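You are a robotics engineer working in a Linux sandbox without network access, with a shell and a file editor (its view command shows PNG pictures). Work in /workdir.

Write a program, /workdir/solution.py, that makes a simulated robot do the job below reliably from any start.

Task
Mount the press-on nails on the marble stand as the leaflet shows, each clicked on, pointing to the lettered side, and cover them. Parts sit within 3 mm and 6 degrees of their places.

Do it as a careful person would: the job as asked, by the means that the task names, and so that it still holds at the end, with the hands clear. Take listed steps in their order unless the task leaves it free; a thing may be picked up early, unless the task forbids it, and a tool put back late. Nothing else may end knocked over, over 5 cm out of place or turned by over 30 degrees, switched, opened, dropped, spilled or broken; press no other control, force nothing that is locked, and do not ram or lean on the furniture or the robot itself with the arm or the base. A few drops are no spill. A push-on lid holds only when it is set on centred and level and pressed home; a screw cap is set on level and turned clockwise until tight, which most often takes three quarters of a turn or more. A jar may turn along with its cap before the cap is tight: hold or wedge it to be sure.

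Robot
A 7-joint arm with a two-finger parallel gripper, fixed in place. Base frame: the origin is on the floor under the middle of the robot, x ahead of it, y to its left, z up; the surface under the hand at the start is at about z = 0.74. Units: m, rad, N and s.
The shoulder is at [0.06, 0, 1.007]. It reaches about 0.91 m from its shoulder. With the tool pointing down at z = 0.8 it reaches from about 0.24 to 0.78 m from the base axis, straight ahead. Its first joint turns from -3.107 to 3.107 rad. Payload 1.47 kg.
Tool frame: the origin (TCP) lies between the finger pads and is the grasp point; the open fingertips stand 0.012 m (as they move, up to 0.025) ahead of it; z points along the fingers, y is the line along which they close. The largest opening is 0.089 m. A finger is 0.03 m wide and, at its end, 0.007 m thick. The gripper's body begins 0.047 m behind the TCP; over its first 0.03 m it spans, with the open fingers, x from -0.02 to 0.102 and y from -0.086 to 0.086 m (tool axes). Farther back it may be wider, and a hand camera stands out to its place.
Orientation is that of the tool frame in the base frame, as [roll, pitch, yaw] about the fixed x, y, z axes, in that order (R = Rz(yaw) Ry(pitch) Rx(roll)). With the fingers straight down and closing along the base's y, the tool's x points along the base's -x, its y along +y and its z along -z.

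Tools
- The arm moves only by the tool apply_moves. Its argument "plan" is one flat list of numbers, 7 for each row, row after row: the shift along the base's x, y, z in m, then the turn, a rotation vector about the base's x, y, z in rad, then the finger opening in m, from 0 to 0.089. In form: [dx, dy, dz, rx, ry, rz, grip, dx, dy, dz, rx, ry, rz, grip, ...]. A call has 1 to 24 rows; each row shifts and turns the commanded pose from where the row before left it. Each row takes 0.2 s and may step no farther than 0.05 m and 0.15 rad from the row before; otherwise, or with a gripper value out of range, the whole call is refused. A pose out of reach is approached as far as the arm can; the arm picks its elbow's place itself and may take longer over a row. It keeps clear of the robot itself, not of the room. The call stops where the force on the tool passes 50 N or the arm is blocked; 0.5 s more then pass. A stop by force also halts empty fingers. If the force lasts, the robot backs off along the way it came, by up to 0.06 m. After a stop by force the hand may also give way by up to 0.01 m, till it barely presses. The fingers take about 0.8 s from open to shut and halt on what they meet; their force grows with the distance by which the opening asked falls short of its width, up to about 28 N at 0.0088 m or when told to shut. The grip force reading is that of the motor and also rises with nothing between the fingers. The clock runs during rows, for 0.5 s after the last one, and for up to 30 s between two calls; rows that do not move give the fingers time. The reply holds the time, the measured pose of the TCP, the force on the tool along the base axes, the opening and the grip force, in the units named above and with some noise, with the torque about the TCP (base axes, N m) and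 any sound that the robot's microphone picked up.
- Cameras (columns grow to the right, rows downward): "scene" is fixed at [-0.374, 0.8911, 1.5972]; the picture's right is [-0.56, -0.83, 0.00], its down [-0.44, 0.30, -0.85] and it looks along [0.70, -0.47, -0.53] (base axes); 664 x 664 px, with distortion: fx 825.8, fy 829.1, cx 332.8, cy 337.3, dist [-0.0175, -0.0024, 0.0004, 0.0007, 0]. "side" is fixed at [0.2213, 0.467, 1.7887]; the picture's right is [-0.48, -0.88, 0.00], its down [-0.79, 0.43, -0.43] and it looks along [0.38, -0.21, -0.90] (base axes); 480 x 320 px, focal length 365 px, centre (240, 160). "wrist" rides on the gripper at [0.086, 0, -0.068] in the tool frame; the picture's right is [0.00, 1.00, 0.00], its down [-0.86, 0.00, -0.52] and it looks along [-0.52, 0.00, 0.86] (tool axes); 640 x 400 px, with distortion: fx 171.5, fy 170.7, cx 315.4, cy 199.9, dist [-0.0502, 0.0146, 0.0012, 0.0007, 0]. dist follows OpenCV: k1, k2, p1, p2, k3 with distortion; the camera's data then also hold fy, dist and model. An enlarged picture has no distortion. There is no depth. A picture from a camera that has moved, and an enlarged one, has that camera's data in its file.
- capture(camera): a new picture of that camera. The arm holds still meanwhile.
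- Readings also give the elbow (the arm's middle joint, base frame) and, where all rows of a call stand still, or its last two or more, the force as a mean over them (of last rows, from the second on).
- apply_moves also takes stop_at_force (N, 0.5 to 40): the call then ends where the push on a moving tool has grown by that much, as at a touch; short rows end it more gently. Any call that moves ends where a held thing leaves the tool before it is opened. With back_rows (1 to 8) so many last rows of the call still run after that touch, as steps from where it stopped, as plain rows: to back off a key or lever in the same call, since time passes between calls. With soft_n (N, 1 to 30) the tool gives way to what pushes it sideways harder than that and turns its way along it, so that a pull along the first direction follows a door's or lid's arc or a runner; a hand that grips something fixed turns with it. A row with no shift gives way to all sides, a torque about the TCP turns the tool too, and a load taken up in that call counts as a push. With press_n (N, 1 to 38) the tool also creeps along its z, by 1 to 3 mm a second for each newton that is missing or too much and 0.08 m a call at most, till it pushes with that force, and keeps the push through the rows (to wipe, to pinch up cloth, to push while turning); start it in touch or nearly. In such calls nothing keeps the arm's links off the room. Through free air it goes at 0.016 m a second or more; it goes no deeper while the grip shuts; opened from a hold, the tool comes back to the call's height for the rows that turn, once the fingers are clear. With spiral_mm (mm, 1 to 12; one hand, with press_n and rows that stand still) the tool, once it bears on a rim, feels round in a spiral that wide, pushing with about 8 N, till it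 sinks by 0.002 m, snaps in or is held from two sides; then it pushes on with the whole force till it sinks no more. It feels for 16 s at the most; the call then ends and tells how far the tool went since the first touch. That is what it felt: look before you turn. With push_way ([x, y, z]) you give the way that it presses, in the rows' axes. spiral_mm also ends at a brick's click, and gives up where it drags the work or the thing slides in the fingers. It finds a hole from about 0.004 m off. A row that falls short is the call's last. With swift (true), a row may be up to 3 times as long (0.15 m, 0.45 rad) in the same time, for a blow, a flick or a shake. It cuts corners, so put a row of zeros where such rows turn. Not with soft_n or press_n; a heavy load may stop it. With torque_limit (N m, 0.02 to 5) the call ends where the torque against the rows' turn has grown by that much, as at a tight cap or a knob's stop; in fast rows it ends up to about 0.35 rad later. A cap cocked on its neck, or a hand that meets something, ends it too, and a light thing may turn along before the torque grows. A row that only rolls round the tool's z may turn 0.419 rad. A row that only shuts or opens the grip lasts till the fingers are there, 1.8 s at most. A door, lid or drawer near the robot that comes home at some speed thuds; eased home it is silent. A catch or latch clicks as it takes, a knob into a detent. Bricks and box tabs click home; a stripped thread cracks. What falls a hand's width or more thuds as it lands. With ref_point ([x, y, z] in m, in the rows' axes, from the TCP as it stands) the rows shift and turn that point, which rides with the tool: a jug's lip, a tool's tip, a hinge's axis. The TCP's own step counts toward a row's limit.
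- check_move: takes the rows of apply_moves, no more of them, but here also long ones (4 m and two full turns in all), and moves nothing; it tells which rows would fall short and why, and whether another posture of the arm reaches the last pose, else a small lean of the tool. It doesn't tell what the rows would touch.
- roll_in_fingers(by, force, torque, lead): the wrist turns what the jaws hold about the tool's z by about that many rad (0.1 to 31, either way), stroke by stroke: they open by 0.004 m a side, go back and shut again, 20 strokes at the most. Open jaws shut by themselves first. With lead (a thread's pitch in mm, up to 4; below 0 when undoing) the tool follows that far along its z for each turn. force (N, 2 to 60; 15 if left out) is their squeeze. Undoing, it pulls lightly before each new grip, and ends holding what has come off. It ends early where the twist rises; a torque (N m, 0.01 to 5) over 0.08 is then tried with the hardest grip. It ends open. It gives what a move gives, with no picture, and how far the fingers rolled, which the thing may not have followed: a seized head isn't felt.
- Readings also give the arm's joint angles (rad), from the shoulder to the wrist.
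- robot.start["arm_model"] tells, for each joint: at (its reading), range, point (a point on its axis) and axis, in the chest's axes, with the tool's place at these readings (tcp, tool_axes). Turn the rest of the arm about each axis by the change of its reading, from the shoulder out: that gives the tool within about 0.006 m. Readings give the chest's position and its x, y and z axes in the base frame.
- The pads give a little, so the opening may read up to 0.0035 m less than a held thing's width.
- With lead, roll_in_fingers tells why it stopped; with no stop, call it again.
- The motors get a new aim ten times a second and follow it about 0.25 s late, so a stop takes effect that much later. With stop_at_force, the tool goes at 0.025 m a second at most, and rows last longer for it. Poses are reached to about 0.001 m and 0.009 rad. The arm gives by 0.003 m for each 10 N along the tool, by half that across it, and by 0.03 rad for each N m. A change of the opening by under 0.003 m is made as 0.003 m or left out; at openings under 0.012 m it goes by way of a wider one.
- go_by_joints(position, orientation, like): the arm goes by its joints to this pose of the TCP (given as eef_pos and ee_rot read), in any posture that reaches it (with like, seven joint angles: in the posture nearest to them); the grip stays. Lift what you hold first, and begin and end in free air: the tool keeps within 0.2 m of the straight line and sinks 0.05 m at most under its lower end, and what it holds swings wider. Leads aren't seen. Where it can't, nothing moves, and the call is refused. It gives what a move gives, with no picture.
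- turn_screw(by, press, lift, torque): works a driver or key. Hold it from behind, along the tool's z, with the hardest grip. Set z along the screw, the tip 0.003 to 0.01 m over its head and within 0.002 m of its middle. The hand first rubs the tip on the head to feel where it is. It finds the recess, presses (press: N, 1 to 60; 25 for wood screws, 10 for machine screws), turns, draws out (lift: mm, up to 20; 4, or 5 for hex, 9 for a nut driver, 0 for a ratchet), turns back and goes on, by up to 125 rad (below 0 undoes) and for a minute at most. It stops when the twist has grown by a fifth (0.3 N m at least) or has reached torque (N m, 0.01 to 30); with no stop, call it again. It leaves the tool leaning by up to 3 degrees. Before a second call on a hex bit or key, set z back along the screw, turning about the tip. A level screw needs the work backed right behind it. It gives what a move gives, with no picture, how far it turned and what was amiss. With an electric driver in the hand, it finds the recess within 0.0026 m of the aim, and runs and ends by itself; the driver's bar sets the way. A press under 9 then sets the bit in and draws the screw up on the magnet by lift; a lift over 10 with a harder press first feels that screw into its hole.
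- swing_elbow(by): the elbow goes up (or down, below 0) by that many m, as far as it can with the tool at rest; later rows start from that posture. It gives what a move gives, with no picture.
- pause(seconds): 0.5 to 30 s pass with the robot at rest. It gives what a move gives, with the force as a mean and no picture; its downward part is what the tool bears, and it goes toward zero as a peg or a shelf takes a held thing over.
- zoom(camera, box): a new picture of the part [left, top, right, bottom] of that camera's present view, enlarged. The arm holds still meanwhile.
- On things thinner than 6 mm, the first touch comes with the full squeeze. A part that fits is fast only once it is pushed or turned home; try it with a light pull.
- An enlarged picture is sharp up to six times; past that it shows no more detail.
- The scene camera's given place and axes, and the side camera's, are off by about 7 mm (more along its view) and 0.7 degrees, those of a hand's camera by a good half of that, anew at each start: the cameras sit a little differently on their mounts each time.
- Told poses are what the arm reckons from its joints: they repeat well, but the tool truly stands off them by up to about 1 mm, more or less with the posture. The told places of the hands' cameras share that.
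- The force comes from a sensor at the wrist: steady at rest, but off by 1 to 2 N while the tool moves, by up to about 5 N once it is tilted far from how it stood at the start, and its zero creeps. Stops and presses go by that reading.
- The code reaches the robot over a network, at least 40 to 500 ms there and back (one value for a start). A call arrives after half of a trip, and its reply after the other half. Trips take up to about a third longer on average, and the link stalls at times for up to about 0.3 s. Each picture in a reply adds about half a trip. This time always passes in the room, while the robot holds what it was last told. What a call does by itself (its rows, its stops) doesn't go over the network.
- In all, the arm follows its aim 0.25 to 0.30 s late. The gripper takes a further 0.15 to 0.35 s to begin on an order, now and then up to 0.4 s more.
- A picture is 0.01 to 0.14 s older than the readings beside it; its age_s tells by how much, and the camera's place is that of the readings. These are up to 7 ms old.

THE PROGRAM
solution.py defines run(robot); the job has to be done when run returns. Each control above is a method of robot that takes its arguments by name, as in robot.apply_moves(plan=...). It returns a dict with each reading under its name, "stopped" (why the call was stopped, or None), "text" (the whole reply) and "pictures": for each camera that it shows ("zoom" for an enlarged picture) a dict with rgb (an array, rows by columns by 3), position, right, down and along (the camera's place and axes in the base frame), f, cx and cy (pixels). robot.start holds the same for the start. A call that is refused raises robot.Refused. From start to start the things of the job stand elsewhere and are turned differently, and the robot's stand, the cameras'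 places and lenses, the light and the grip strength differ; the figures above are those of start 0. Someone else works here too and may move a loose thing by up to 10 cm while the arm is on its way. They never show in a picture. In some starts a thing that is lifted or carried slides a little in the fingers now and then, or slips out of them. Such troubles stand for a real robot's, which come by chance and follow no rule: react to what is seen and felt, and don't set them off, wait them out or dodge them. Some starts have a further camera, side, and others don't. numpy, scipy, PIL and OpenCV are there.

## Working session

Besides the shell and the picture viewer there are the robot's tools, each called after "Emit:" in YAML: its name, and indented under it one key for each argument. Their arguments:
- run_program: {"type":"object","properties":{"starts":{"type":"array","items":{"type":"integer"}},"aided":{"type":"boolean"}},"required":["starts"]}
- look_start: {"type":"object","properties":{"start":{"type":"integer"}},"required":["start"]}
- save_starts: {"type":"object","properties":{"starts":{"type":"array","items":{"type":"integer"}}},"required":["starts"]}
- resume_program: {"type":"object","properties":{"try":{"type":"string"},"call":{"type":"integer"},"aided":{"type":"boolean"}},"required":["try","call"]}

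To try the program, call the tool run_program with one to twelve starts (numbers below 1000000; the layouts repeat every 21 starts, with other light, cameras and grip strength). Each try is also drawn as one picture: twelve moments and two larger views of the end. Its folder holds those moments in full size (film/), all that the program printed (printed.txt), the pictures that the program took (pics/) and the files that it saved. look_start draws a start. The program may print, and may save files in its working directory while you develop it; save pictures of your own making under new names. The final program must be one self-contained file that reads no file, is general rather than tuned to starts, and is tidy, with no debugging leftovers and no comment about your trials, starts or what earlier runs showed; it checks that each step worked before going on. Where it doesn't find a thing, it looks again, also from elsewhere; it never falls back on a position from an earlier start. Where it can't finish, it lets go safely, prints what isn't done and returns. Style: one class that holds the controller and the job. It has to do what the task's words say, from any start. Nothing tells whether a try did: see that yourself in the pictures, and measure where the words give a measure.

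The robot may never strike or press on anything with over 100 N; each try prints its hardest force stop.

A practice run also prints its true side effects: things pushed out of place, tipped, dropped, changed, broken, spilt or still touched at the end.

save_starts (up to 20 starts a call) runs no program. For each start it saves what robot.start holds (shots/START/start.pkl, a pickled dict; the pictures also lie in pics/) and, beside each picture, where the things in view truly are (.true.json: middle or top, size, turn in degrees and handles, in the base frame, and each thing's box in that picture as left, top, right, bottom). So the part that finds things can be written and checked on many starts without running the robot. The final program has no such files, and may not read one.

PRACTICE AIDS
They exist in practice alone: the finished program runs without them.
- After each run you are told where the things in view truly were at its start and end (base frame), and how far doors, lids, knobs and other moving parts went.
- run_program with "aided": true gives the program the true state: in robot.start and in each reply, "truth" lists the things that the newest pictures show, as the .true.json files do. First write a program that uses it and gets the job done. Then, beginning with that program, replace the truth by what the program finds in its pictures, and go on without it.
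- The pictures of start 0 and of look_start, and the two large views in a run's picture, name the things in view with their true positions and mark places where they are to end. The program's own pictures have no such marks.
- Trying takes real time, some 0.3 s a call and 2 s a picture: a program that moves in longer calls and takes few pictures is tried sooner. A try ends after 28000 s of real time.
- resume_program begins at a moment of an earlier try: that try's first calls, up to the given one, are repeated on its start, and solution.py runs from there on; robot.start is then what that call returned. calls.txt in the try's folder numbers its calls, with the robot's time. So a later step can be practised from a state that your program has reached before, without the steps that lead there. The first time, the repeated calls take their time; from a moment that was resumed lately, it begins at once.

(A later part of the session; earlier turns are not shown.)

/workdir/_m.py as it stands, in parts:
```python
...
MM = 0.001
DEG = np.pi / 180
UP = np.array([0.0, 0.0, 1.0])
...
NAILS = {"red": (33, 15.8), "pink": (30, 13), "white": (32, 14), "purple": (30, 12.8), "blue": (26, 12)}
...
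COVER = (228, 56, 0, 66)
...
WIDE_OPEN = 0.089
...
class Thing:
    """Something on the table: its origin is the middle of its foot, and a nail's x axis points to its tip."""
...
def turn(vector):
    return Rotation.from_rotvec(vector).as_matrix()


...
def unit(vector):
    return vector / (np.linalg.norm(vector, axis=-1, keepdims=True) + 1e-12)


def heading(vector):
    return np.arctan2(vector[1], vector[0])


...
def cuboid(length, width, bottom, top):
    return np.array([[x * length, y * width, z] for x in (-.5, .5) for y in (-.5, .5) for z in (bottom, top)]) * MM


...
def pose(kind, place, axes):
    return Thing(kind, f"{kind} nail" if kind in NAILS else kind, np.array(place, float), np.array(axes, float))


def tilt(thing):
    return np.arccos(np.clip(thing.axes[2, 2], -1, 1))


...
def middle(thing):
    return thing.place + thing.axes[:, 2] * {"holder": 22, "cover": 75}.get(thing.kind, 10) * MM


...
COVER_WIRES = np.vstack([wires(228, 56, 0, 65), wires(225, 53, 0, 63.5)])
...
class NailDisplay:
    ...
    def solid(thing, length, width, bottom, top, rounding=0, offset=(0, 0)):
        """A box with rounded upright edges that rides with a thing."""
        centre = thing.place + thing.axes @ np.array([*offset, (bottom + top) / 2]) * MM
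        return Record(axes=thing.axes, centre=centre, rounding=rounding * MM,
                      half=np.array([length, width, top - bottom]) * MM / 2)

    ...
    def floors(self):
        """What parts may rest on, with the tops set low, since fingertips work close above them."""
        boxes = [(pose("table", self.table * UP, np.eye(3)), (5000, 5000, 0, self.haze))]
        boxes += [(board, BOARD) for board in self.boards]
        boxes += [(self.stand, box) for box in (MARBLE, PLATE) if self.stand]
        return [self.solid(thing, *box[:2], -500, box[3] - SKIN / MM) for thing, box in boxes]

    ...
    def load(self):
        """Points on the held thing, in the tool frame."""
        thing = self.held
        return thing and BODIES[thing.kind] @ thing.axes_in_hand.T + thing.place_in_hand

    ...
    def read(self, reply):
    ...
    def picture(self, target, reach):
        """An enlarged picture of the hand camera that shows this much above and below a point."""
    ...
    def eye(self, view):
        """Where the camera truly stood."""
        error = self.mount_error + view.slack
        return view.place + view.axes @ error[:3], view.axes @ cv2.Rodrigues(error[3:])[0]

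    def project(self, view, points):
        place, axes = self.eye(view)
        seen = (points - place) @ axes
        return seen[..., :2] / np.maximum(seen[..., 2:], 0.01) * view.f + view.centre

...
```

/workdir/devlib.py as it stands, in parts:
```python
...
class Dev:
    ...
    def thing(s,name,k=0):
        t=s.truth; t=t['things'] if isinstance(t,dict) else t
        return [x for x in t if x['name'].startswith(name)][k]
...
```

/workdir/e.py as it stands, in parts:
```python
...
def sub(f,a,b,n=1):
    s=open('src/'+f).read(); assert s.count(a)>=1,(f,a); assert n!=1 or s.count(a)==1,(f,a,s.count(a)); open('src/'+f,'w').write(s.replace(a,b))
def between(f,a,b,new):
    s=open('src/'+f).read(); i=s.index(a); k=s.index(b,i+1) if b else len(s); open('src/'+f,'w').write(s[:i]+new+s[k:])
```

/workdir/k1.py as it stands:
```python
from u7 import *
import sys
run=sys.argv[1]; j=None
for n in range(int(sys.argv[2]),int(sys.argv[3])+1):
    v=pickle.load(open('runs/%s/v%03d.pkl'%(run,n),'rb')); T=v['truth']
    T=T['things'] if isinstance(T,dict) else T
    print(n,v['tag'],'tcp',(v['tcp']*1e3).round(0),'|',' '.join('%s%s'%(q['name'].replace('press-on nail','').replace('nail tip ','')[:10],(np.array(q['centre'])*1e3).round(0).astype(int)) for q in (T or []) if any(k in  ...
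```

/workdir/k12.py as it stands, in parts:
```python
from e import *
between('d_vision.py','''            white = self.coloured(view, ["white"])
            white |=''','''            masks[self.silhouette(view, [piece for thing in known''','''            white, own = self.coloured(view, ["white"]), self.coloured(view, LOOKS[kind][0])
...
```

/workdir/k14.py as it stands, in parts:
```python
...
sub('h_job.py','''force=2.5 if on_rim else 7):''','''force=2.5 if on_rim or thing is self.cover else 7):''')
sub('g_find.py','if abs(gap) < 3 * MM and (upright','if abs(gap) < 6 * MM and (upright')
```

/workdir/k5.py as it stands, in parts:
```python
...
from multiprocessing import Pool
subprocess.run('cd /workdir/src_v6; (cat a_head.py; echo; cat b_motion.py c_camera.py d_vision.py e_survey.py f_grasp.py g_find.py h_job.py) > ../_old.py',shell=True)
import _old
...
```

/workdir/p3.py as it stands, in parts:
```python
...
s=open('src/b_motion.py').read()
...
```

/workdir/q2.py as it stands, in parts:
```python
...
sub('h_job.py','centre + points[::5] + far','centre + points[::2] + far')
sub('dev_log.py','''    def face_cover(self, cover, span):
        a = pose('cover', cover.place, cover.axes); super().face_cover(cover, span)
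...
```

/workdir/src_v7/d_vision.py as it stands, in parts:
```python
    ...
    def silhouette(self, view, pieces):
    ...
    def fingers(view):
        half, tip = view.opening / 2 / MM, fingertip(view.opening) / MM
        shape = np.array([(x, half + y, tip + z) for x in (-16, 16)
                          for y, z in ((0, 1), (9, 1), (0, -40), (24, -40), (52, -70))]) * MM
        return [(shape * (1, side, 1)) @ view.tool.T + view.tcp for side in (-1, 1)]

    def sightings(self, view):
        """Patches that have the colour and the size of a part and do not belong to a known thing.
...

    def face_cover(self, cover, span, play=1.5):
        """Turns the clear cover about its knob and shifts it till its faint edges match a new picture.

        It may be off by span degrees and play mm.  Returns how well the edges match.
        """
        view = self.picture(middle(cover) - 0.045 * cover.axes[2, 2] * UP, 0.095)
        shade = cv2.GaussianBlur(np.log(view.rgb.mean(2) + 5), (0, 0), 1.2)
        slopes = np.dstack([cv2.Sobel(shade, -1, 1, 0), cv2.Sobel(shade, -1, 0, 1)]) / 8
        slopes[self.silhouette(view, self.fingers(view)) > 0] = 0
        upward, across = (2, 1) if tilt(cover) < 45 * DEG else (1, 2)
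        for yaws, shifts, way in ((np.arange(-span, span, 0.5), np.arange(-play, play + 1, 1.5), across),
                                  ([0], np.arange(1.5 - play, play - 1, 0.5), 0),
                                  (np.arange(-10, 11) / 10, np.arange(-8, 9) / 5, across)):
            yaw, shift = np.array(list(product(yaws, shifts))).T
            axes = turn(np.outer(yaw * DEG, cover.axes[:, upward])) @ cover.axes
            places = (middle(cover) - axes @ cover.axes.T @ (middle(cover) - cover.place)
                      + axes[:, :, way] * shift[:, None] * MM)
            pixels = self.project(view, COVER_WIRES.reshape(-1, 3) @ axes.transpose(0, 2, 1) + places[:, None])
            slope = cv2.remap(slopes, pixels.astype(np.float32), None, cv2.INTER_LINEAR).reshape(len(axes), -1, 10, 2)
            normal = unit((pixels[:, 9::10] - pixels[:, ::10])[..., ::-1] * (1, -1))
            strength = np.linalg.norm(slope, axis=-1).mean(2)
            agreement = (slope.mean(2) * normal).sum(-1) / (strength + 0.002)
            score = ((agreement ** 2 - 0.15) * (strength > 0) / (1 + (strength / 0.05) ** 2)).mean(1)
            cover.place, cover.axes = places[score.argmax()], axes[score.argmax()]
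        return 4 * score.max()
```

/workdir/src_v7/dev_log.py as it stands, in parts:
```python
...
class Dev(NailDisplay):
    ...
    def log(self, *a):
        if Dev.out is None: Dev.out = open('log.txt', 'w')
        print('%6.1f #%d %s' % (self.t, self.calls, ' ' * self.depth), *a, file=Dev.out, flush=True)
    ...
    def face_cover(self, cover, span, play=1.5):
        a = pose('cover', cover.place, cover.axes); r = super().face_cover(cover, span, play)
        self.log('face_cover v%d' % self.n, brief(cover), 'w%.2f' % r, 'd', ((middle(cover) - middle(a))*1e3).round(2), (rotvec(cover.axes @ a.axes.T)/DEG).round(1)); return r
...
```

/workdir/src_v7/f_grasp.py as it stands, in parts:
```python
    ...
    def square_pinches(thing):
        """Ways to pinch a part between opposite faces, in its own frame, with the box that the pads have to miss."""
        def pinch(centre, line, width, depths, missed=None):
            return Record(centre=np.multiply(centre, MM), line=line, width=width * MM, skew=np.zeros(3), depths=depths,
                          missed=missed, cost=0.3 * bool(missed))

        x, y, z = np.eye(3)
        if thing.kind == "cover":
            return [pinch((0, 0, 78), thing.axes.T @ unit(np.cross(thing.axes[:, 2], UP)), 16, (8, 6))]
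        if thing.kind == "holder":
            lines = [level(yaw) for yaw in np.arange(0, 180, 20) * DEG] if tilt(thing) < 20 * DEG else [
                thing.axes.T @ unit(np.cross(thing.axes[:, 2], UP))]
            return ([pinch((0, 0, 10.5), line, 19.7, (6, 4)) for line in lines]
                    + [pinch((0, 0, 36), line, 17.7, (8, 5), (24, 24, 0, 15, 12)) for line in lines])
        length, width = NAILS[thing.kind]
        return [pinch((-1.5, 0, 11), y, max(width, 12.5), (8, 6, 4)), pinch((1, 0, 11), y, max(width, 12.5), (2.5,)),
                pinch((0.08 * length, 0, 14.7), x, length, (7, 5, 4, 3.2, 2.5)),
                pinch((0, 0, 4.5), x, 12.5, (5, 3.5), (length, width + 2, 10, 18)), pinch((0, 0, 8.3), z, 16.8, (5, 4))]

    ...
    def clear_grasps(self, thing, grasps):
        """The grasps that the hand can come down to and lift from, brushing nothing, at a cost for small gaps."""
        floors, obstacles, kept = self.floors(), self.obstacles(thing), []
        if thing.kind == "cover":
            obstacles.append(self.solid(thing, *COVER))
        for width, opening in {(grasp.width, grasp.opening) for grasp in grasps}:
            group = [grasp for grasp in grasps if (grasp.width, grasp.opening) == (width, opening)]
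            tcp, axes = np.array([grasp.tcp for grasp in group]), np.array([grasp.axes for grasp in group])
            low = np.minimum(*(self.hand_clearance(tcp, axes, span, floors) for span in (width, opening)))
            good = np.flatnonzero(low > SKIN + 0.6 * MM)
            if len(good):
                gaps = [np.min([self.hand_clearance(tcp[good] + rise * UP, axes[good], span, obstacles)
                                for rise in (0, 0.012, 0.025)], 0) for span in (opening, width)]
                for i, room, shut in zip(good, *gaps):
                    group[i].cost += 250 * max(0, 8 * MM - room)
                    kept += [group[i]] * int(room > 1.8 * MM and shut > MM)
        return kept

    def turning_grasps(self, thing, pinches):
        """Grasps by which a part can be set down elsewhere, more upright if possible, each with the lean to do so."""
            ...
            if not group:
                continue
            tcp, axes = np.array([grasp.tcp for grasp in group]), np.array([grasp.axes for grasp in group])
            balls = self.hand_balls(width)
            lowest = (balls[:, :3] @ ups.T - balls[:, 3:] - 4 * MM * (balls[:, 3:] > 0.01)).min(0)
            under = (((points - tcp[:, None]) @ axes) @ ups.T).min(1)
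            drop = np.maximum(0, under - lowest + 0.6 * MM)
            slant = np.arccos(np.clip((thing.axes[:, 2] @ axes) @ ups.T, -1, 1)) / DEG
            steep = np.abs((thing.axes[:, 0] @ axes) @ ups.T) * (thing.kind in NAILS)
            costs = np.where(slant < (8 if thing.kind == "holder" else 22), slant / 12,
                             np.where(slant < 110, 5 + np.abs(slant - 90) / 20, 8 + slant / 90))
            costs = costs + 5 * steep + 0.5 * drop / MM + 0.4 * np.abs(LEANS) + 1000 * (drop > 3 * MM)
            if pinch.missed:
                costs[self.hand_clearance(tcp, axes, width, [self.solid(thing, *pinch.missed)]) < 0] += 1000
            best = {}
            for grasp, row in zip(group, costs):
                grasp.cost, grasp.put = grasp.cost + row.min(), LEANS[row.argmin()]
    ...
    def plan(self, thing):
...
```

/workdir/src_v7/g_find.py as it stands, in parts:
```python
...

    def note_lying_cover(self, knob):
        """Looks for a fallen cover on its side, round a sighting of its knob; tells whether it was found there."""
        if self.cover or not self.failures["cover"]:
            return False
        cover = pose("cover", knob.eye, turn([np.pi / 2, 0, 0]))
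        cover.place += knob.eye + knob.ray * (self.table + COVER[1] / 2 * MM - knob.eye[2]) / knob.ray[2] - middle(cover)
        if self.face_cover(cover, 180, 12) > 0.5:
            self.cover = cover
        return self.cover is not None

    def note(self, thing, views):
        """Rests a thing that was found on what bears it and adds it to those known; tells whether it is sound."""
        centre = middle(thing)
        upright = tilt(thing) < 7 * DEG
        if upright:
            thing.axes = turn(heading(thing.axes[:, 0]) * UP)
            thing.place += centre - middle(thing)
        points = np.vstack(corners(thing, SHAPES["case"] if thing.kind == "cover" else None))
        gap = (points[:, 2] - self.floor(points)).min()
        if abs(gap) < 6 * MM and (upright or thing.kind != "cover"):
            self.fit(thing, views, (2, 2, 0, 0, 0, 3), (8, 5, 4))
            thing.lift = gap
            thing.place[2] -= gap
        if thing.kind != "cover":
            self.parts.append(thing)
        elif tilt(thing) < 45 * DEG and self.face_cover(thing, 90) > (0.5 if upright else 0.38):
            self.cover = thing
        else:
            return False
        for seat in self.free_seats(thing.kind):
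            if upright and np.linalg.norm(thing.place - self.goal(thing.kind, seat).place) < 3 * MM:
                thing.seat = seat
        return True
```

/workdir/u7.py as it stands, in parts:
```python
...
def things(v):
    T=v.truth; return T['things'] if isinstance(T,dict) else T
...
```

View /workdir/m.png

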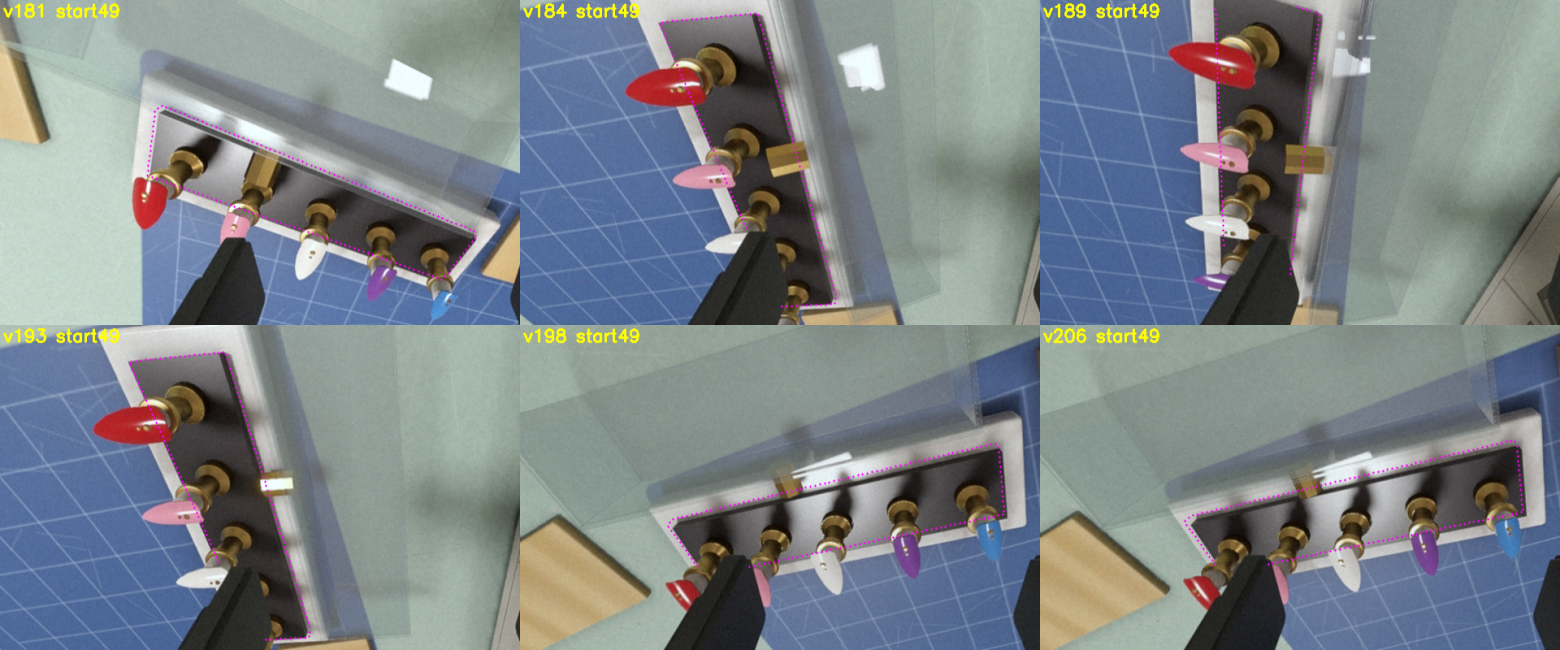

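```bash
cd /workdir && sed -n 955,985p runs/026_start49/log.txt | cut -c1-200; sed -n 1042,1066p runs/026_start49/log.txt | cut -c1-200; python3 k1.py 026_start49 160 207 cover | cut -c1-200
```

```text
1671.5 #1370     recognise [v157] <red [548.6 233.2 794.3] rpy[  0.1  -0.4 176.7] s0.56> d [0.57 2.5  0.  ] dyaw 1.3
1671.5 #1370     refit v157 <red [548.7 233.1 794.3] rpy[  0.1  -0.4 176.1] s0.51> d [0.72 2.42 0.  ] [ 0.  -0.   0.6]
1671.5 #1370    confirm <purple [536.2  98.9 794.3] rpy[  0.3  -0.1 174.9] s0.83 seat1>
1671.5 #1371     recognise [v158] <purple [536.2  98.6 794.3] rpy[  0.3  -0.1 176.6] s0.62> d [ 0.61 -0.59 -0.  ] dyaw 1.7
1671.5 #1371     refit v158 <purple [536.1  98.7 794.3] rpy[  0.3  -0.1 176.4] s0.61> d [ 0.5  -0.56  0.  ] [-0.  -0.   1.5]
1671.5 #1371    confirm <white [540.4 142.9 794.3] rpy[  0.2  -0.1 174.9] s0.83 seat0>
1671.5 #1372     recognise [v159] <white [539.9 144.6 794.3] rpy[  0.2  -0.1 174.4] s0.64> d [0.1  1.51 0.  ] dyaw -0.5
1671.5 #1372     refit v159 <white [539.8 144.6 794.3] rpy[  0.2  -0.1 174.4] s0.59> d [0.09 1.51 0.  ] [-0.  -0.  -0.5]
1671.5 #1372    confirm <pink [544.2 186.6 794.3] rpy[  0.   -0.  173.6] s0.89 seat-1>
1671.5 #1373     recognise [v160] <pink [544.3 188.4 794.3] rpy[  0.   -0.  172.4] s0.60> d [0.46 1.58 0.  ] dyaw -1.2
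1671.5 #1373     refit v160 <pink [544.4 188.4 794.3] rpy[  0.   -0.  172.4] s0.59> d [0.47 1.59 0.  ] [ 0.   0.  -1.2]
1671.5 #1373    confirm <blue [531.7  55.6 794.3] rpy[  0.   -0.1 176.4] s0.79 seat2>
1671.5 #1374     recognise [v161] <blue [531.4  54.  794.3] rpy[  0.   -0.1 179. ] s0.68> d [-0.08 -1.48  0.  ] dyaw 2.6
1671.5 #1374     refit v161 <blue [531.4  53.9 794.3] rpy[  0.   -0.1 178.9] s0.70> d [-0.08 -1.5   0.  ] [-0.  -0.   2.5]
1671.5 #1374    -> True cpu 0.7
1671.5 #1374   pick <cover [645.  179.5 734.6] rpy[  0.    0.  -92.7] s0.88> grasp(w16.0 o28.0 tcp[645.  179.5 828.7] lean-0 putNone c1.2)
1685.3 #1385    recognise [v162] <cover [644.9 179.5 734.6] rpy[  0.    0.  -92.4] s0.70> d [-0.05  0.01  0.  ] dyaw 0.3
1685.3 #1385    refit v162 <cover [644.7 179.5 734.6] rpy[  0.    0.  -93.1] s0.79> d [-0.26  0.02  0.  ] [ 0.   0.  -0.4]
1685.3 #1386    face_cover v163 <cover [644.5 179.5 734.6] rpy[  0.    0.  -92.7] s0.79> w1.45 d [-0.2   0.01  0.  ] [0.  0.  0.4]
1687.6 #1388    reach 2s [644.5 179.5 853.3] err [-0.42  0.42  0.2 ] [-0.02  0.17 -0.04]
1690.1 #1390    reach 2s [644.5 179.5 833.7] err [0.18 0.12 0.28] [-0.02  0.17 -0.04]
1692.9 #1392    feel_down 5.3 False [ 0.1 -0.2 -5.6] [ 0.3 -0.3  0.2]
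1694.3 #1393    hold [ 0.01  0.04 93.68] w16.0 <cover [644.5 179.3 734.6] rpy[ -0.2  -0.  -92.7] s0.88>
1695.5 #1394   insert 0
1697.0 #1395    ! None the held thing left the tool; the comm [644.6 179.9 894.9] [ 0.3 -0.3  0. ] w0.0
1697.0 #1395    SETBACK the cover slipped out of the fingers
1697.0 #1395   SETBACK the cover slipped out of the fingers
1697.0 #1395  let_go
1697.0 #1395  search
1697.4 #1396   ! None row 1: the held thing left the tool; t [644.6 179.9 894.7] [ 0.2 -0.1  0.1] w0.0
1701.8 #1400   inspect [cover] [574.7 183.1 786.3]
1771.0 #1466  mount <cover [652.5 161.  764.3] rpy[ 90.   -0.  -95.1] s0.00>
1771.0 #1466   plan <cover [652.5 161.  764.3] rpy[ 90.   -0.  -95.1] s0.00>
1771.0 #1466   make_room <cover [652.5 161.  764.3] rpy[ 90.   -0.  -95.1] s0.00>
1771.0 #1466    nudge <cover [652.5 161.  764.3] rpy[ 90.   -0.  -95.1] s0.00>
1784.9 #1473     reach 3s [590.3 300.4 798.7] err [ 0.29  0.36 -0.3 ] [ 0.08 -0.33  0.07]
1786.8 #1474     ! None row 2: F changed by as much as was ask [590.6 301.6 775.5] [0.1 0.1 0.7] w0.0
1786.8 #1474     SETBACK the hand met something on its way
1786.8 #1474    SETBACK the hand met something on its way
1786.8 #1474   SETBACK the hand met something on its way
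1786.8 #1474  let_go
1786.8 #1474  search
1795.1 #1480   inspect [cover] [585.3 179.2 786.3]
1800.8 #1486    recognise [v191 v192] <cover [569.4 184.6 707.5] rpy[-1.3  9.5 -3.6] s0.33> d [-0.29 -0.26 -3.21] 
1800.8 #1486    recognise [v191 v192] <cover [603.6 147.1 713.1] rpy[  32.9    6.5 -155.7] s0.49> d [-1.89 -4.49 -9.  ] 
1800.8 #1487    face_cover v193 <cover [655.6 170.6 764.3] rpy[ 90.   0. -96.] s0.00> w1.05 d [9.26 2.04 0.  ] [ -0.  -0. -96.]
1800.8 #1487  mount <cover [655.6 170.6 764.3] rpy[ 90.   0. -96.] s0.00>
1800.8 #1487   plan <cover [655.6 170.6 764.3] rpy[ 90.   0. -96.] s0.00>
1800.8 #1487   make_room <cover [655.6 170.6 764.3] rpy[ 90.   0. -96.] s0.00>
1800.8 #1487    nudge <cover [655.6 170.6 764.3] rpy[ 90.   0. -96.] s0.00>
1818.8 #1496     reach 3s [593.5 310.8 798.7] err [-0.11 -0.69 -0.2 ] [-0.12 -0.01  0.11]
1821.9 #1498     reach 3s [593.5 310.8 763.7] err [-0.21  0.11  0.5 ] [-0.12 -0.01  0.11]
1829.4 #1502     inspect [cover] [578.8 154.6 764.3]
1834.3 #1507  search
1839.3 #1513   inspect [cover] [585.6 156.9 786.3]
1844.3 #1519    recognise [v196 v197] <cover [577.4 162.9 685.1] rpy[ 3.8 -2.7  4.9] s0.40> d [ -2.66   2.83 -13.63] 
160 cover tcp [539. 144. 894.] | clear dust[648 176 782]
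161 cover tcp [539. 144. 894.] | clear dust[648 176 782]
162 cover tcp [645. 179. 861.] | clear dust[648 176 782]
163 cover tcp [645. 179. 861.] | clear dust[648 176 782]
164 search tcp [634. 189. 937.] | clear dust[606 177 781]
165 search tcp [576. 183. 865.] | clear dust[606 177 781]
166 search tcp [627. 214. 875.] | clear dust[606 177 781]
167 search tcp [627. 214. 875.] | clear dust[606 177 781]
168 search tcp [648. 169. 938.] | clear dust[606 177 781]
169 search tcp [576. 183. 865.] | clear dust[606 177 781]
170 search tcp [627. 212. 875.] | clear dust[606 177 781]
171 search tcp [627. 212. 875.] | clear dust[606 177 781]
172 search tcp [576. 183. 866.] | clear dust[606 177 781]
173 search tcp [628. 153. 876.] | clear dust[606 177 781]
174 search tcp [628. 153. 876.] | clear dust[606 177 781]
175 search tcp [580. 182. 871.] | clear dust[606 177 781]
176 search tcp [580. 122. 881.] | clear dust[606 177 781]
177 search tcp [580. 122. 881.] | clear dust[606 177 781]
178 search tcp [648. 175. 937.] | clear dust[606 177 781]
179 search tcp [575. 177. 864.] | clear dust[606 177 781]
180 search tcp [594. 121. 874.] | clear dust[606 177 781]
181 search tcp [594. 121. 874.] | clear dust[606 177 781]
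182 search tcp [577. 179. 863.] | clear dust[606 177 781]
183 search tcp [636. 169. 873.] | clear dust[606 177 781]
184 search tcp [636. 169. 873.] | clear dust[606 177 781]
185 search tcp [641. 183. 938.] | clear dust[606 177 781]
186 search tcp [576. 181. 864.] | clear dust[606 177 781]
187 search tcp [635. 191. 875.] | clear dust[606 177 781]
188 search tcp [635. 191. 875.] | clear dust[606 177 781]
189 search tcp [635. 191. 875.] | clear dust[606 177 781]
190 search tcp [660. 174. 938.] | clear dust[612 170 768]
191 search tcp [586. 180. 865.] | clear dust[612 170 768]
192 search tcp [645. 169. 875.] | clear dust[612 170 768]
193 search tcp [645. 169. 875.] | clear dust[612 170 768]
194 cover tcp [579. 155. 843.] | clear dust[613 155 768]
195 search tcp [668. 166. 938.] | clear dust[613 155 768]
196 search tcp [586. 157. 865.] | clear dust[613 155 768]
197 search tcp [565. 100. 874.] | clear dust[613 155 768]
198 search tcp [565. 100. 874.] | clear dust[613 155 768]
199 cover tcp [575. 172. 842.] | clear dust[611 168 768]
200 cover tcp [596. 116. 853.] | clear dust[611 168 768]
201 cover tcp [596. 116. 853.] | clear dust[611 168 768]
202 cover tcp [576. 155. 843.] | clear dust[610 156 768]
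203 search tcp [665. 158. 938.] | clear dust[610 156 768]
204 search tcp [583. 156. 865.] | clear dust[610 156 768]
205 search tcp [563.  99. 874.] | clear dust[610 156 768]
206 search tcp [563.  99. 874.] | clear dust[610 156 768]Traceback (most recent call last):
  File "/workdir/k1.py", line 5, in <module>
    v=pickle.load(open('runs/%s/v%03d.pkl'%(run,n),'rb')); T=v['truth']
                  ~~~~^^^^^^^^^^^^^^^^^^^^^^^^^^^^^^^^^^
FileNotFoundError: [Errno 2] No such file or directory: 'runs/026_start49/v207.pkl'
```

```bash
cd /workdir && cat > p1.py <<'EOF'
from e import *
between('d_vision.py', '    def face_cover(self', None, '''    def face_cover(self, cover, span, play=1.5, view=None):
        """Turns the clear cover about its knob and shifts it till its faint edges match a picture.

        It may be off by span degrees and play mm.  Returns how well the edges match.
        """
        view = view or self.picture(middle(cover) - 0.045 * cover.axes[2, 2] * UP, 0.095)
        shade = cv2.GaussianBlur(np.log(view.rgb.mean(2) + 5), (0, 0), 1.2)
        slopes = np.dstack([cv2.Sobel(shade, -1, 1, 0), cv2.Sobel(shade, -1, 0, 1)]) / 8
        slopes[self.silhouette(view, self.fingers(view)) > 0] = 0
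        upward = cover.axes[:, 2] if tilt(cover) < 45 * DEG else UP
        for yaws, shifts, across in ((np.arange(-span, span, 0.5), np.arange(-play, play + 1, 1.5), True),
                                     ([0], np.arange(1.5 - play, play - 1, 0.5), False),
                                     (np.arange(-10, 11) / 10, np.arange(-8, 9) / 5, True)):
            yaw, shift = np.array(list(product(yaws, shifts))).T
            axes = turn(np.outer(yaw * DEG, upward)) @ cover.axes
            way = np.cross(upward, axes[:, :, 0]) if across else axes[:, :, 0]
            places = middle(cover) - axes @ cover.axes.T @ (middle(cover) - cover.place) + way * shift[:, None] * MM
            pixels = self.project(view, COVER_WIRES.reshape(-1, 3) @ axes.transpose(0, 2, 1) + places[:, None])
            slope = cv2.remap(slopes, pixels.astype(np.float32), None, cv2.INTER_LINEAR).reshape(len(axes), -1, 10, 2)
            normal = unit((pixels[:, 9::10] - pixels[:, ::10])[..., ::-1] * (1, -1))
            strength = np.linalg.norm(slope, axis=-1).mean(2)
            agreement = (slope.mean(2) * normal).sum(-1) / (strength + 0.002)
            score = ((agreement ** 2 - 0.15) * (strength > 0) / (1 + (strength / 0.05) ** 2)).mean(1)
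            cover.place, cover.axes = places[score.argmax()], axes[score.argmax()]
        return 4 * score.max()
''')
sub('dev_log.py', "def face_cover(self, cover, span, play=1.5):", "def face_cover(self, cover, span, play=1.5, view=None):")
sub('dev_log.py', "super().face_cover(cover, span, play)", "super().face_cover(cover, span, play, view)")
EOF
python3 p1.py; tail -c 300 src/d_vision.py; head -c 200 src/e_survey.py
cat > k20.py <<'EOF'
from u7 import *
import time
run=sys.argv[1]
for n in map(int,sys.argv[2:]):
    j,v0=load(run,n-1); j.failures['cover']=1
    j,v=load(run,n,j); T=[q for q in things(v) if 'cover' in q['name']][0]
    S=[s for s in j.sightings(v0) if s.kind=='cover']
    c=np.array(T['centre']); knob=min(S,key=lambda s:np.linalg.norm(np.cross(c+(-.03,0,.005)-s.eye,s.ray)))
    print(n,'true',c*1e3,T['yaw'],T.get('tilt'),len(S))
    for roll in (90,83,76,69,62,55):
        t0=time.time()
        cover = pose("cover", (0,0,0), turn([roll * DEG, 0, 0]))
        height = j.table - (cuboid(*COVER) @ cover.axes[2]).min() + middle(cover)[2]
        cover.place += knob.eye + knob.ray * (height - knob.eye[2]) / knob.ray[2] - middle(cover)
        a=j.face_cover(cover,180,12,v); b=j.face_cover(cover,3,6,v)
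        print('   ',roll,'%.2f %.2f'%(a,b),(cover.place+cover.axes[:,2]*.042)*1e3,heading(cover.axes[:,0])/DEG//1,'%.1fs'%(time.time()-t0))
EOF
python3 k20.py 026_start49 167 171 174 177 181 184 193 198 201
```

```text
an(2)
            agreement = (slope.mean(2) * normal).sum(-1) / (strength + 0.002)
            score = ((agreement ** 2 - 0.15) * (strength > 0) / (1 + (strength / 0.05) ** 2)).mean(1)
            cover.place, cover.axes = places[score.argmax()], axes[score.argmax()]
        return 4 * score.max()

    # ---- The lie of the table

    def overhead(self, views, height, weights):
        """A map, seen from straight above, of the weights of the colours that pictures show at a height."""
        v167 true [606. 177. 781.] -96.0 69 1
    90 0.51 0.51 [608.38 159.1  764.26] -96.0 1.9s
    83 0.42 0.42 [532.07 172.43 769.17] 91.0 1.2s
    76 0.69 0.69 [602.29 178.62 773.59] -95.0 1.5s
    69 0.99 0.99 [607.29 180.75 777.45] -96.0 1.5s
    62 0.57 0.57 [611.75 177.5  780.7 ] -96.0 1.2s
    55 0.51 0.51 [614.35 178.5  783.29] -96.0 1.5s
171 true [606. 177. 781.] -96.0 69 1
    90 0.45 0.45 [607.88 160.76 764.26] -96.0 1.4s
    83 0.42 0.42 [534.18 173.74 769.17] 89.0 1.1s
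    76 0.57 0.57 [604.16 177.44 773.59] -94.0 1.3s
    69 0.96 0.99 [606.32 180.06 777.45] -96.0 1.2s
    62 0.54 0.54 [611.18 177.04 780.7 ] -96.0 1.5s
    55 0.41 0.49 [616.85 176.58 783.29] -96.0 1.5s
174 true [606. 177. 781.] -96.0 69 1
    90 0.48 0.49 [600.61 158.54 764.26] -96.0 1.1s
    83 0.47 0.48 [609.75 173.1  769.17] -95.0 1.4s
    76 0.57 0.59 [608.51 173.62 773.59] -96.0 1.2s
    69 0.67 0.67 [606.92 178.47 777.45] -96.0 1.1s
    62 0.52 0.53 [614.23 182.16 780.7 ] -97.0 1.4s
    55 0.43 0.43 [617.17 181.55 783.29] -96.0 1.1s
177 true [606. 177. 781.] -96.0 69 1
    90 0.51 0.54 [592.33 174.79 764.26] -96.0 1.3s
    83 0.53 0.53 [609.14 175.43 769.17] -96.0 1.3s
    76 0.59 0.59 [613.38 175.48 773.59] -96.0 1.1s
    69 0.69 0.70 [605.63 176.9  777.45] -96.0 1.5s
    62 0.56 0.56 [613.3  171.92 780.7 ] -93.0 1.2s
    55 0.63 0.63 [616.15 178.39 783.29] -96.0 1.3s
181 true [606. 177. 781.] -96.0 69 1
    90 0.45 0.53 [611.51 174.05 764.26] -95.0 1.1s
    83 0.62 0.67 [609.41 178.18 769.17] -96.0 1.5s
    76 0.61 0.61 [613.56 176.18 773.59] -96.0 1.4s
    69 0.70 0.70 [606.58 180.59 777.45] -96.0 1.1s
    62 0.62 0.62 [610.95 179.67 780.7 ] -96.0 1.5s
    55 0.56 0.56 [617.28 182.47 783.29] -95.0 1.2s
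184 true [606. 177. 781.] -96.0 69 1
    90 0.54 0.54 [595.68 173.09 764.26] -96.0 1.1s
    83 0.51 0.51 [597.85 174.01 769.17] -96.0 1.5s
    76 0.56 0.57 [608.38 181.17 773.59] -96.0 1.1s
    69 0.84 0.85 [607.3  179.25 777.45] -96.0 1.4s
    62 0.65 0.65 [612.45 183.37 780.7 ] -96.0 1.3s
    55 0.46 0.46 [617.88 184.34 783.29] -96.0 1.2s
193 true [612. 170. 768.] -96.0 90 1
    90 1.05 1.05 [613.84 175.03 764.26] -96.0 1.6s
    83 0.77 0.77 [618.32 177.78 769.17] -97.0 1.2s
    76 0.47 0.51 [622.58 177.96 773.59] -96.0 1.1s
    69 0.44 0.44 [616.36 189.28 777.45] -95.0 1.3s
    62 0.38 0.38 [622.6  186.67 780.7 ] -97.0 1.1s
    55 0.40 0.40 [626.69 187.99 783.29] -90.0 1.4s
198 true [613. 155. 768.] -96.0 90 1
    90 1.26 1.26 [611.78 155.47 764.26] -96.0 1.2s
    83 0.68 0.69 [614.57 156.04 769.17] -96.0 1.2s
    76 0.56 0.56 [617.59 143.71 773.59] -96.0 1.6s
    69 0.56 0.58 [621.54 135.8  777.45] -96.0 1.2s
    62 0.38 0.38 [566.9  149.87 780.7 ] 96.0 1.4s
    55 0.40 0.40 [557.05 142.38 783.29] 79.0 1.4s
201 true [611. 168. 768.] -96.0 90 1
    90 0.83 0.83 [610.61 167.06 764.26] -96.0 1.2s
    83 0.56 0.58 [614.92 162.57 769.17] -96.0 1.5s
    76 0.42 0.42 [625.27 171.56 773.59] -95.0 1.3s
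    69 0.49 0.49 [611.14 159.68 777.45] -96.0 1.0s
    62 0.36 0.36 [614.14 168.56 780.7 ] -92.0 1.4s
    55 0.41 0.47 [572.67 159.27 783.29] 82.0 1.1s
```

```bash
cd /workdir && cat > p2.py <<'EOF'
from e import *
between('g_find.py', '    def note_lying_cover(self', '    def note(self', '''    def note_lying_cover(self, knob):
        """Looks for a fallen cover on its side, flat or propped, round a sighting of its knob; tells if it is there."""
        if self.cover or not self.failures["cover"]:
            return False
        view = self.picture(knob.place, 0.095)
        guesses = [pose("cover", (0, 0, 0), turn([roll * DEG, 0, 0])) for roll in range(90, 54, -7)]
        for cover in guesses:
            height = self.table + middle(cover)[2] - (cuboid(*COVER) @ cover.axes[2]).min()
            cover.place += knob.eye + knob.ray * (height - knob.eye[2]) / knob.ray[2] - middle(cover)
            cover.share = self.face_cover(cover, 180, 12, view)
        cover = max(guesses, key=lambda guess: guess.share)
        if cover.share > 0.58:
            self.cover = cover
        return self.cover is not None

''')
sub('f_grasp.py', '''            return [pinch((0, 0, 78), thing.axes.T @ unit(np.cross(thing.axes[:, 2], UP)), 16, (8, 6))]
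''', '''            return [pinch((0, 0, 78), thing.axes.T @ unit(np.cross(thing.axes[:, 2], UP)), 16, (8, 6)),
                    pinch((0, np.sign(thing.axes[2, 1]) * COVER[1] / 2, COVER[3] / 2), z, COVER[3], (10,))]
''')
sub('f_grasp.py', '''        floors, obstacles, kept = self.floors(), self.obstacles(thing), []
        if thing.kind == "cover":
            obstacles.append(self.solid(thing, *COVER))
        for width, opening in {(grasp.width, grasp.opening) for grasp in grasps}:
''', '''        floors, others, kept = self.floors(), self.obstacles(thing), []
        for width, opening in {(grasp.width, grasp.opening) for grasp in grasps}:
            spared = 2 if width > 0.03 else 0
            obstacles = others + [self.solid(thing, *COVER[:2], spared, COVER[3] - spared)] * (thing.kind == "cover")
''')
sub('f_grasp.py', '''@ ups.T) * (thing.kind in NAILS)''', '''@ ups.T) * (thing.kind != "holder")''')
EOF
python3 p2.py; cat > k21.py <<'EOF'
from u7 import *
run=sys.argv[1]
def br(g): return g and 'w%.1f o%.1f tcp%s lean%.0f roll%.0f put%s c%.1f' % (g.width*1e3, g.opening*1e3, (g.tcp*1e3).round(1), -np.degrees(np.arcsin(g.axes[2,0])), np.degrees(np.arcsin(g.axes[2,1])), None if g.put is None else round(g.put/DEG), g.cost)
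for n in map(int,sys.argv[2:]):
    j,v0=load(run,n-1); j.failures['cover']=1
    j,v=load(run,n,j); T=[q for q in things(v) if 'cover' in q['name']][0]
    S=[s for s in j.sightings(v0) if s.kind=='cover']
    c=np.array(T['centre']); knob=min(S,key=lambda s:np.linalg.norm(np.cross(c+(-.03,0,.005)-s.eye,s.ray)))
    j.picture=lambda *a: v
    print(n,j.note_lying_cover(knob),j.cover.share,tilt(j.cover)/DEG); j.haze=0
    G=j.turning_grasps(j.cover,j.square_pinches(j.cover)); print(len(G),br(j.plan(j.cover)))
EOF
python3 k21.py 026_start49 167 171 174 177 181 184 193 198 201
```

```text
167 True 0.985108037786152 69.0
16 w66.0 o78.0 tcp[628.  167.9 809.4] lean2 roll-21 put2 c7.4
171 True 0.9605075329141853 69.0
16 w66.0 o78.0 tcp[627.9 167.3 809.4] lean2 roll-21 put2 c7.4
174 True 0.6689543835742503 69.0
16 w66.0 o78.0 tcp[627.7 165.8 809.4] lean2 roll-21 put2 c7.4
177 True 0.6856182019873497 69.0
16 w66.0 o78.0 tcp[626.5 164.7 809.4] lean2 roll-21 put2 c7.4
181 True 0.7014551808910062 69.0
16 w66.0 o78.0 tcp[627.3 167.7 809.4] lean2 roll-21 put2 c7.4
184 True 0.8368563277129898 69.0
16 w66.0 o78.0 tcp[627.8 167.3 809.4] lean2 roll-21 put2 c7.4
193 True 1.0540414171404813 89.99999999999999
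49 w66.0 o78.0 tcp[622.8 174.4 801.6] lean-2 roll-0 put-2 c5.4
198 True 1.2623102213091923 89.99999999999999
50 w66.0 o78.0 tcp[620.8 155.  801.6] lean-2 roll0 put-2 c5.4
201 True 0.8256703754859739 89.99999999999999
49 w66.0 o78.0 tcp[619.6 166.4 801.6] lean-2 roll-0 put-2 c5.4
```

```bash
cd /workdir && git status 2>/dev/null | head -2; grep -n "def note_lying_cover" -A 16 src/g_find.py; cat > mkresume.py <<'EOF'
import sys, pickle, base64, zlib, numpy as np
run, n, extra = sys.argv[1], int(sys.argv[2]), sys.argv[3]
start = pickle.load(open('runs/%s/start.pkl' % run, 'rb')); start.pop('truth', None)
w = dict(start['pictures']['wrist']); w['rgb'] = np.zeros_like(w['rgb']); start['pictures'] = {'wrist': w}
class Record:
    pass
st = pickle.load(open('runs/%s/v%03d.pkl' % (run, n), 'rb'))['state']
st['clutter'] = [vars(c) for c in st['clutter']]
blob = base64.b64encode(zlib.compress(pickle.dumps((start, st)))).decode()
open('x_resume.py', 'w').write('''
import base64, zlib
def Dev_factory(robot):
    start, st = pickle.loads(zlib.decompress(base64.b64decode("%s")))
    now = robot.start
    d = Dev(Record(start=start)); d.robot = robot; d.read(now); d.grip = min(d.width, WIDE_OPEN)
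    mk = lambda x: x and Thing(**{k: w for k, w in x.items() if k in Thing.__dataclass_fields__})
    for k, x in st.items():
        setattr(d, k, [mk(y) for y in x] if k in ('parts', 'boards') else mk(x) if k in ('stand', 'cover', 'leaflet', 'held') else [Record(**c) for c in x] if k == 'clutter' else x)
    d.calibrated = True
    %s
    return d
''' % (blob, extra))
EOF
python3 mkresume.py 026_start49 164 "d.failures['cover'] = 1; d.last_seen = np.array([0.6446, 0.1799, d.table])" && ./build.sh dev x_resume.py && sed -n 1393,1398p runs/026_start49/calls.txt
```

```text
169:    def note_lying_cover(self, knob):
170-        """Looks for a fallen cover on its side, flat or propped, round a sighting of its knob; tells if it is there."""
171-        if self.cover or not self.failures["cover"]:
172-            return False
173-        view = self.picture(knob.place, 0.095)
174-        guesses = [pose("cover", (0, 0, 0), turn([roll * DEG, 0, 0])) for roll in range(90, 54, -7)]
175-        for cover in guesses:
176-            height = self.table + middle(cover)[2] - (cuboid(*COVER) @ cover.axes[2]).min()
177-            cover.place += knob.eye + knob.ray * (height - knob.eye[2]) / knob.ray[2] - middle(cover)
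178-            cover.share = self.face_cover(cover, 180, 12, view)
179-        cover = max(guesses, key=lambda guess: guess.share)
180-        if cover.share > 0.58:
181-            self.cover = cover
182-        return self.cover is not None
183-
184-    def note(self, thing, views):
185-        """Rests a thing that was found on what bears it and adds it to those known; tells whether it is sound."""
1936 solution.py
1393 1694.3 s apply_moves
1394 1695.5 s apply_moves
1395 1697.0 s go_by_joints
1396 1697.4 s apply_moves
1397 1699.2 s apply_moves
1398 1700.7 s go_by_joints
```

Emit:
resume_program:
  try: "026_start49"
  call: 1396
  aided: true

```text
start 49: the program ran to its end; ended at 2785 s after 887 calls; force stops 0; side effects: none; picture: runs/027_start49/film.png
truly, at the start (base frame, m): marble nail stand middle [0.538, 0.142, 0.753], turned -96.0 degrees; nail tip holder middle [0.552, 0.556, 0.771], turned 85.0 degrees; nail tip holder middle [0.786, 0.409, 0.763], turned -114.0 degrees; nail tip holder middle [0.527, 0.478, 0.771], turned -82.0 degrees; nail tip holder middle [0.65, 0.363, 0.763], turned 42.0 degrees; nail tip holder middle [0.454, 0.474, 0.749], turned -81.0 degrees; clear dust cover middle [0.648, 0.176, 0.782], turned -93.0 degrees; red press-on nail middle [0.64, -0.221, 0.748], turned 2.0 degrees; pink press-on nail middle [0.58, -0.056, 0.754], turned -134.0 degrees; white press-on nail middle [0.634, -0.328, 0.748], turned -44.0 degrees; purple press-on nail middle [0.538, -0.145, 0.756], turned -90.0 degrees; blue press-on nail middle [0.623, -0.188, 0.746], turned -112.0 degrees; nail tip board middle [0.55, -0.145, 0.747], turned -90.0 degrees
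truly, at the end (base frame, m): marble nail stand middle [0.538, 0.142, 0.753], turned -96.0 degrees; nail tip holder middle [0.538, 0.142, 0.783], turned -131.0 degrees; nail tip holder middle [0.543, 0.186, 0.783], turned 107.0 degrees; nail tip holder middle [0.529, 0.054, 0.783], turned 41.0 degrees; nail tip holder middle [0.353, 0.263, 0.749], turned 163.0 degrees; nail tip holder middle [0.548, 0.23, 0.783], turned -88.0 degrees; clear dust cover middle [0.654, 0.171, 0.782], turned -84.0 degrees; red press-on nail middle [0.545, 0.23, 0.807], turned -96.0 degrees; pink press-on nail middle [0.541, 0.186, 0.808], turned -98.0 degrees; white press-on nail middle [0.64, -0.333, 0.748], turned 133.0 degrees; purple press-on nail middle [0.339, 0.243, 0.748], turned -19.0 degrees; blue press-on nail middle [0.527, 0.055, 0.807], turned -95.0 degrees; tip holder board middle [0.537, 0.479, 0.744], turned -82.0 degrees
Setback: the blue nail is no longer where it was.
Setback: the blue nail slipped out of the fingers.
Setback: the place for the blue nail is not as it should be.
Setback: the holder is no longer where it was.
Setback: the holder slipped out of the fingers.
Setback: the red nail does not sit at its place.
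Setback: the hand met something on its way.
Setback: the purple nail does not sit at its place.
Setback: the hand met something on its way.
Setback: the purple nail slipped out of the fingers.
Setback: the hand met something on its way.
Setback: the purple nail was in the way of the fingers.
Setback: the purple nail was in the way of the fingers.
Setback: the purple nail was in the way of the fingers.
Setback: the purple nail was in the way of the fingers.
Setback: the purple nail was in the way of the fingers.
Not done: the purple nail is not mounted; the cover is not on.
t 2785 calls 880 pics 117 cpu 114
```

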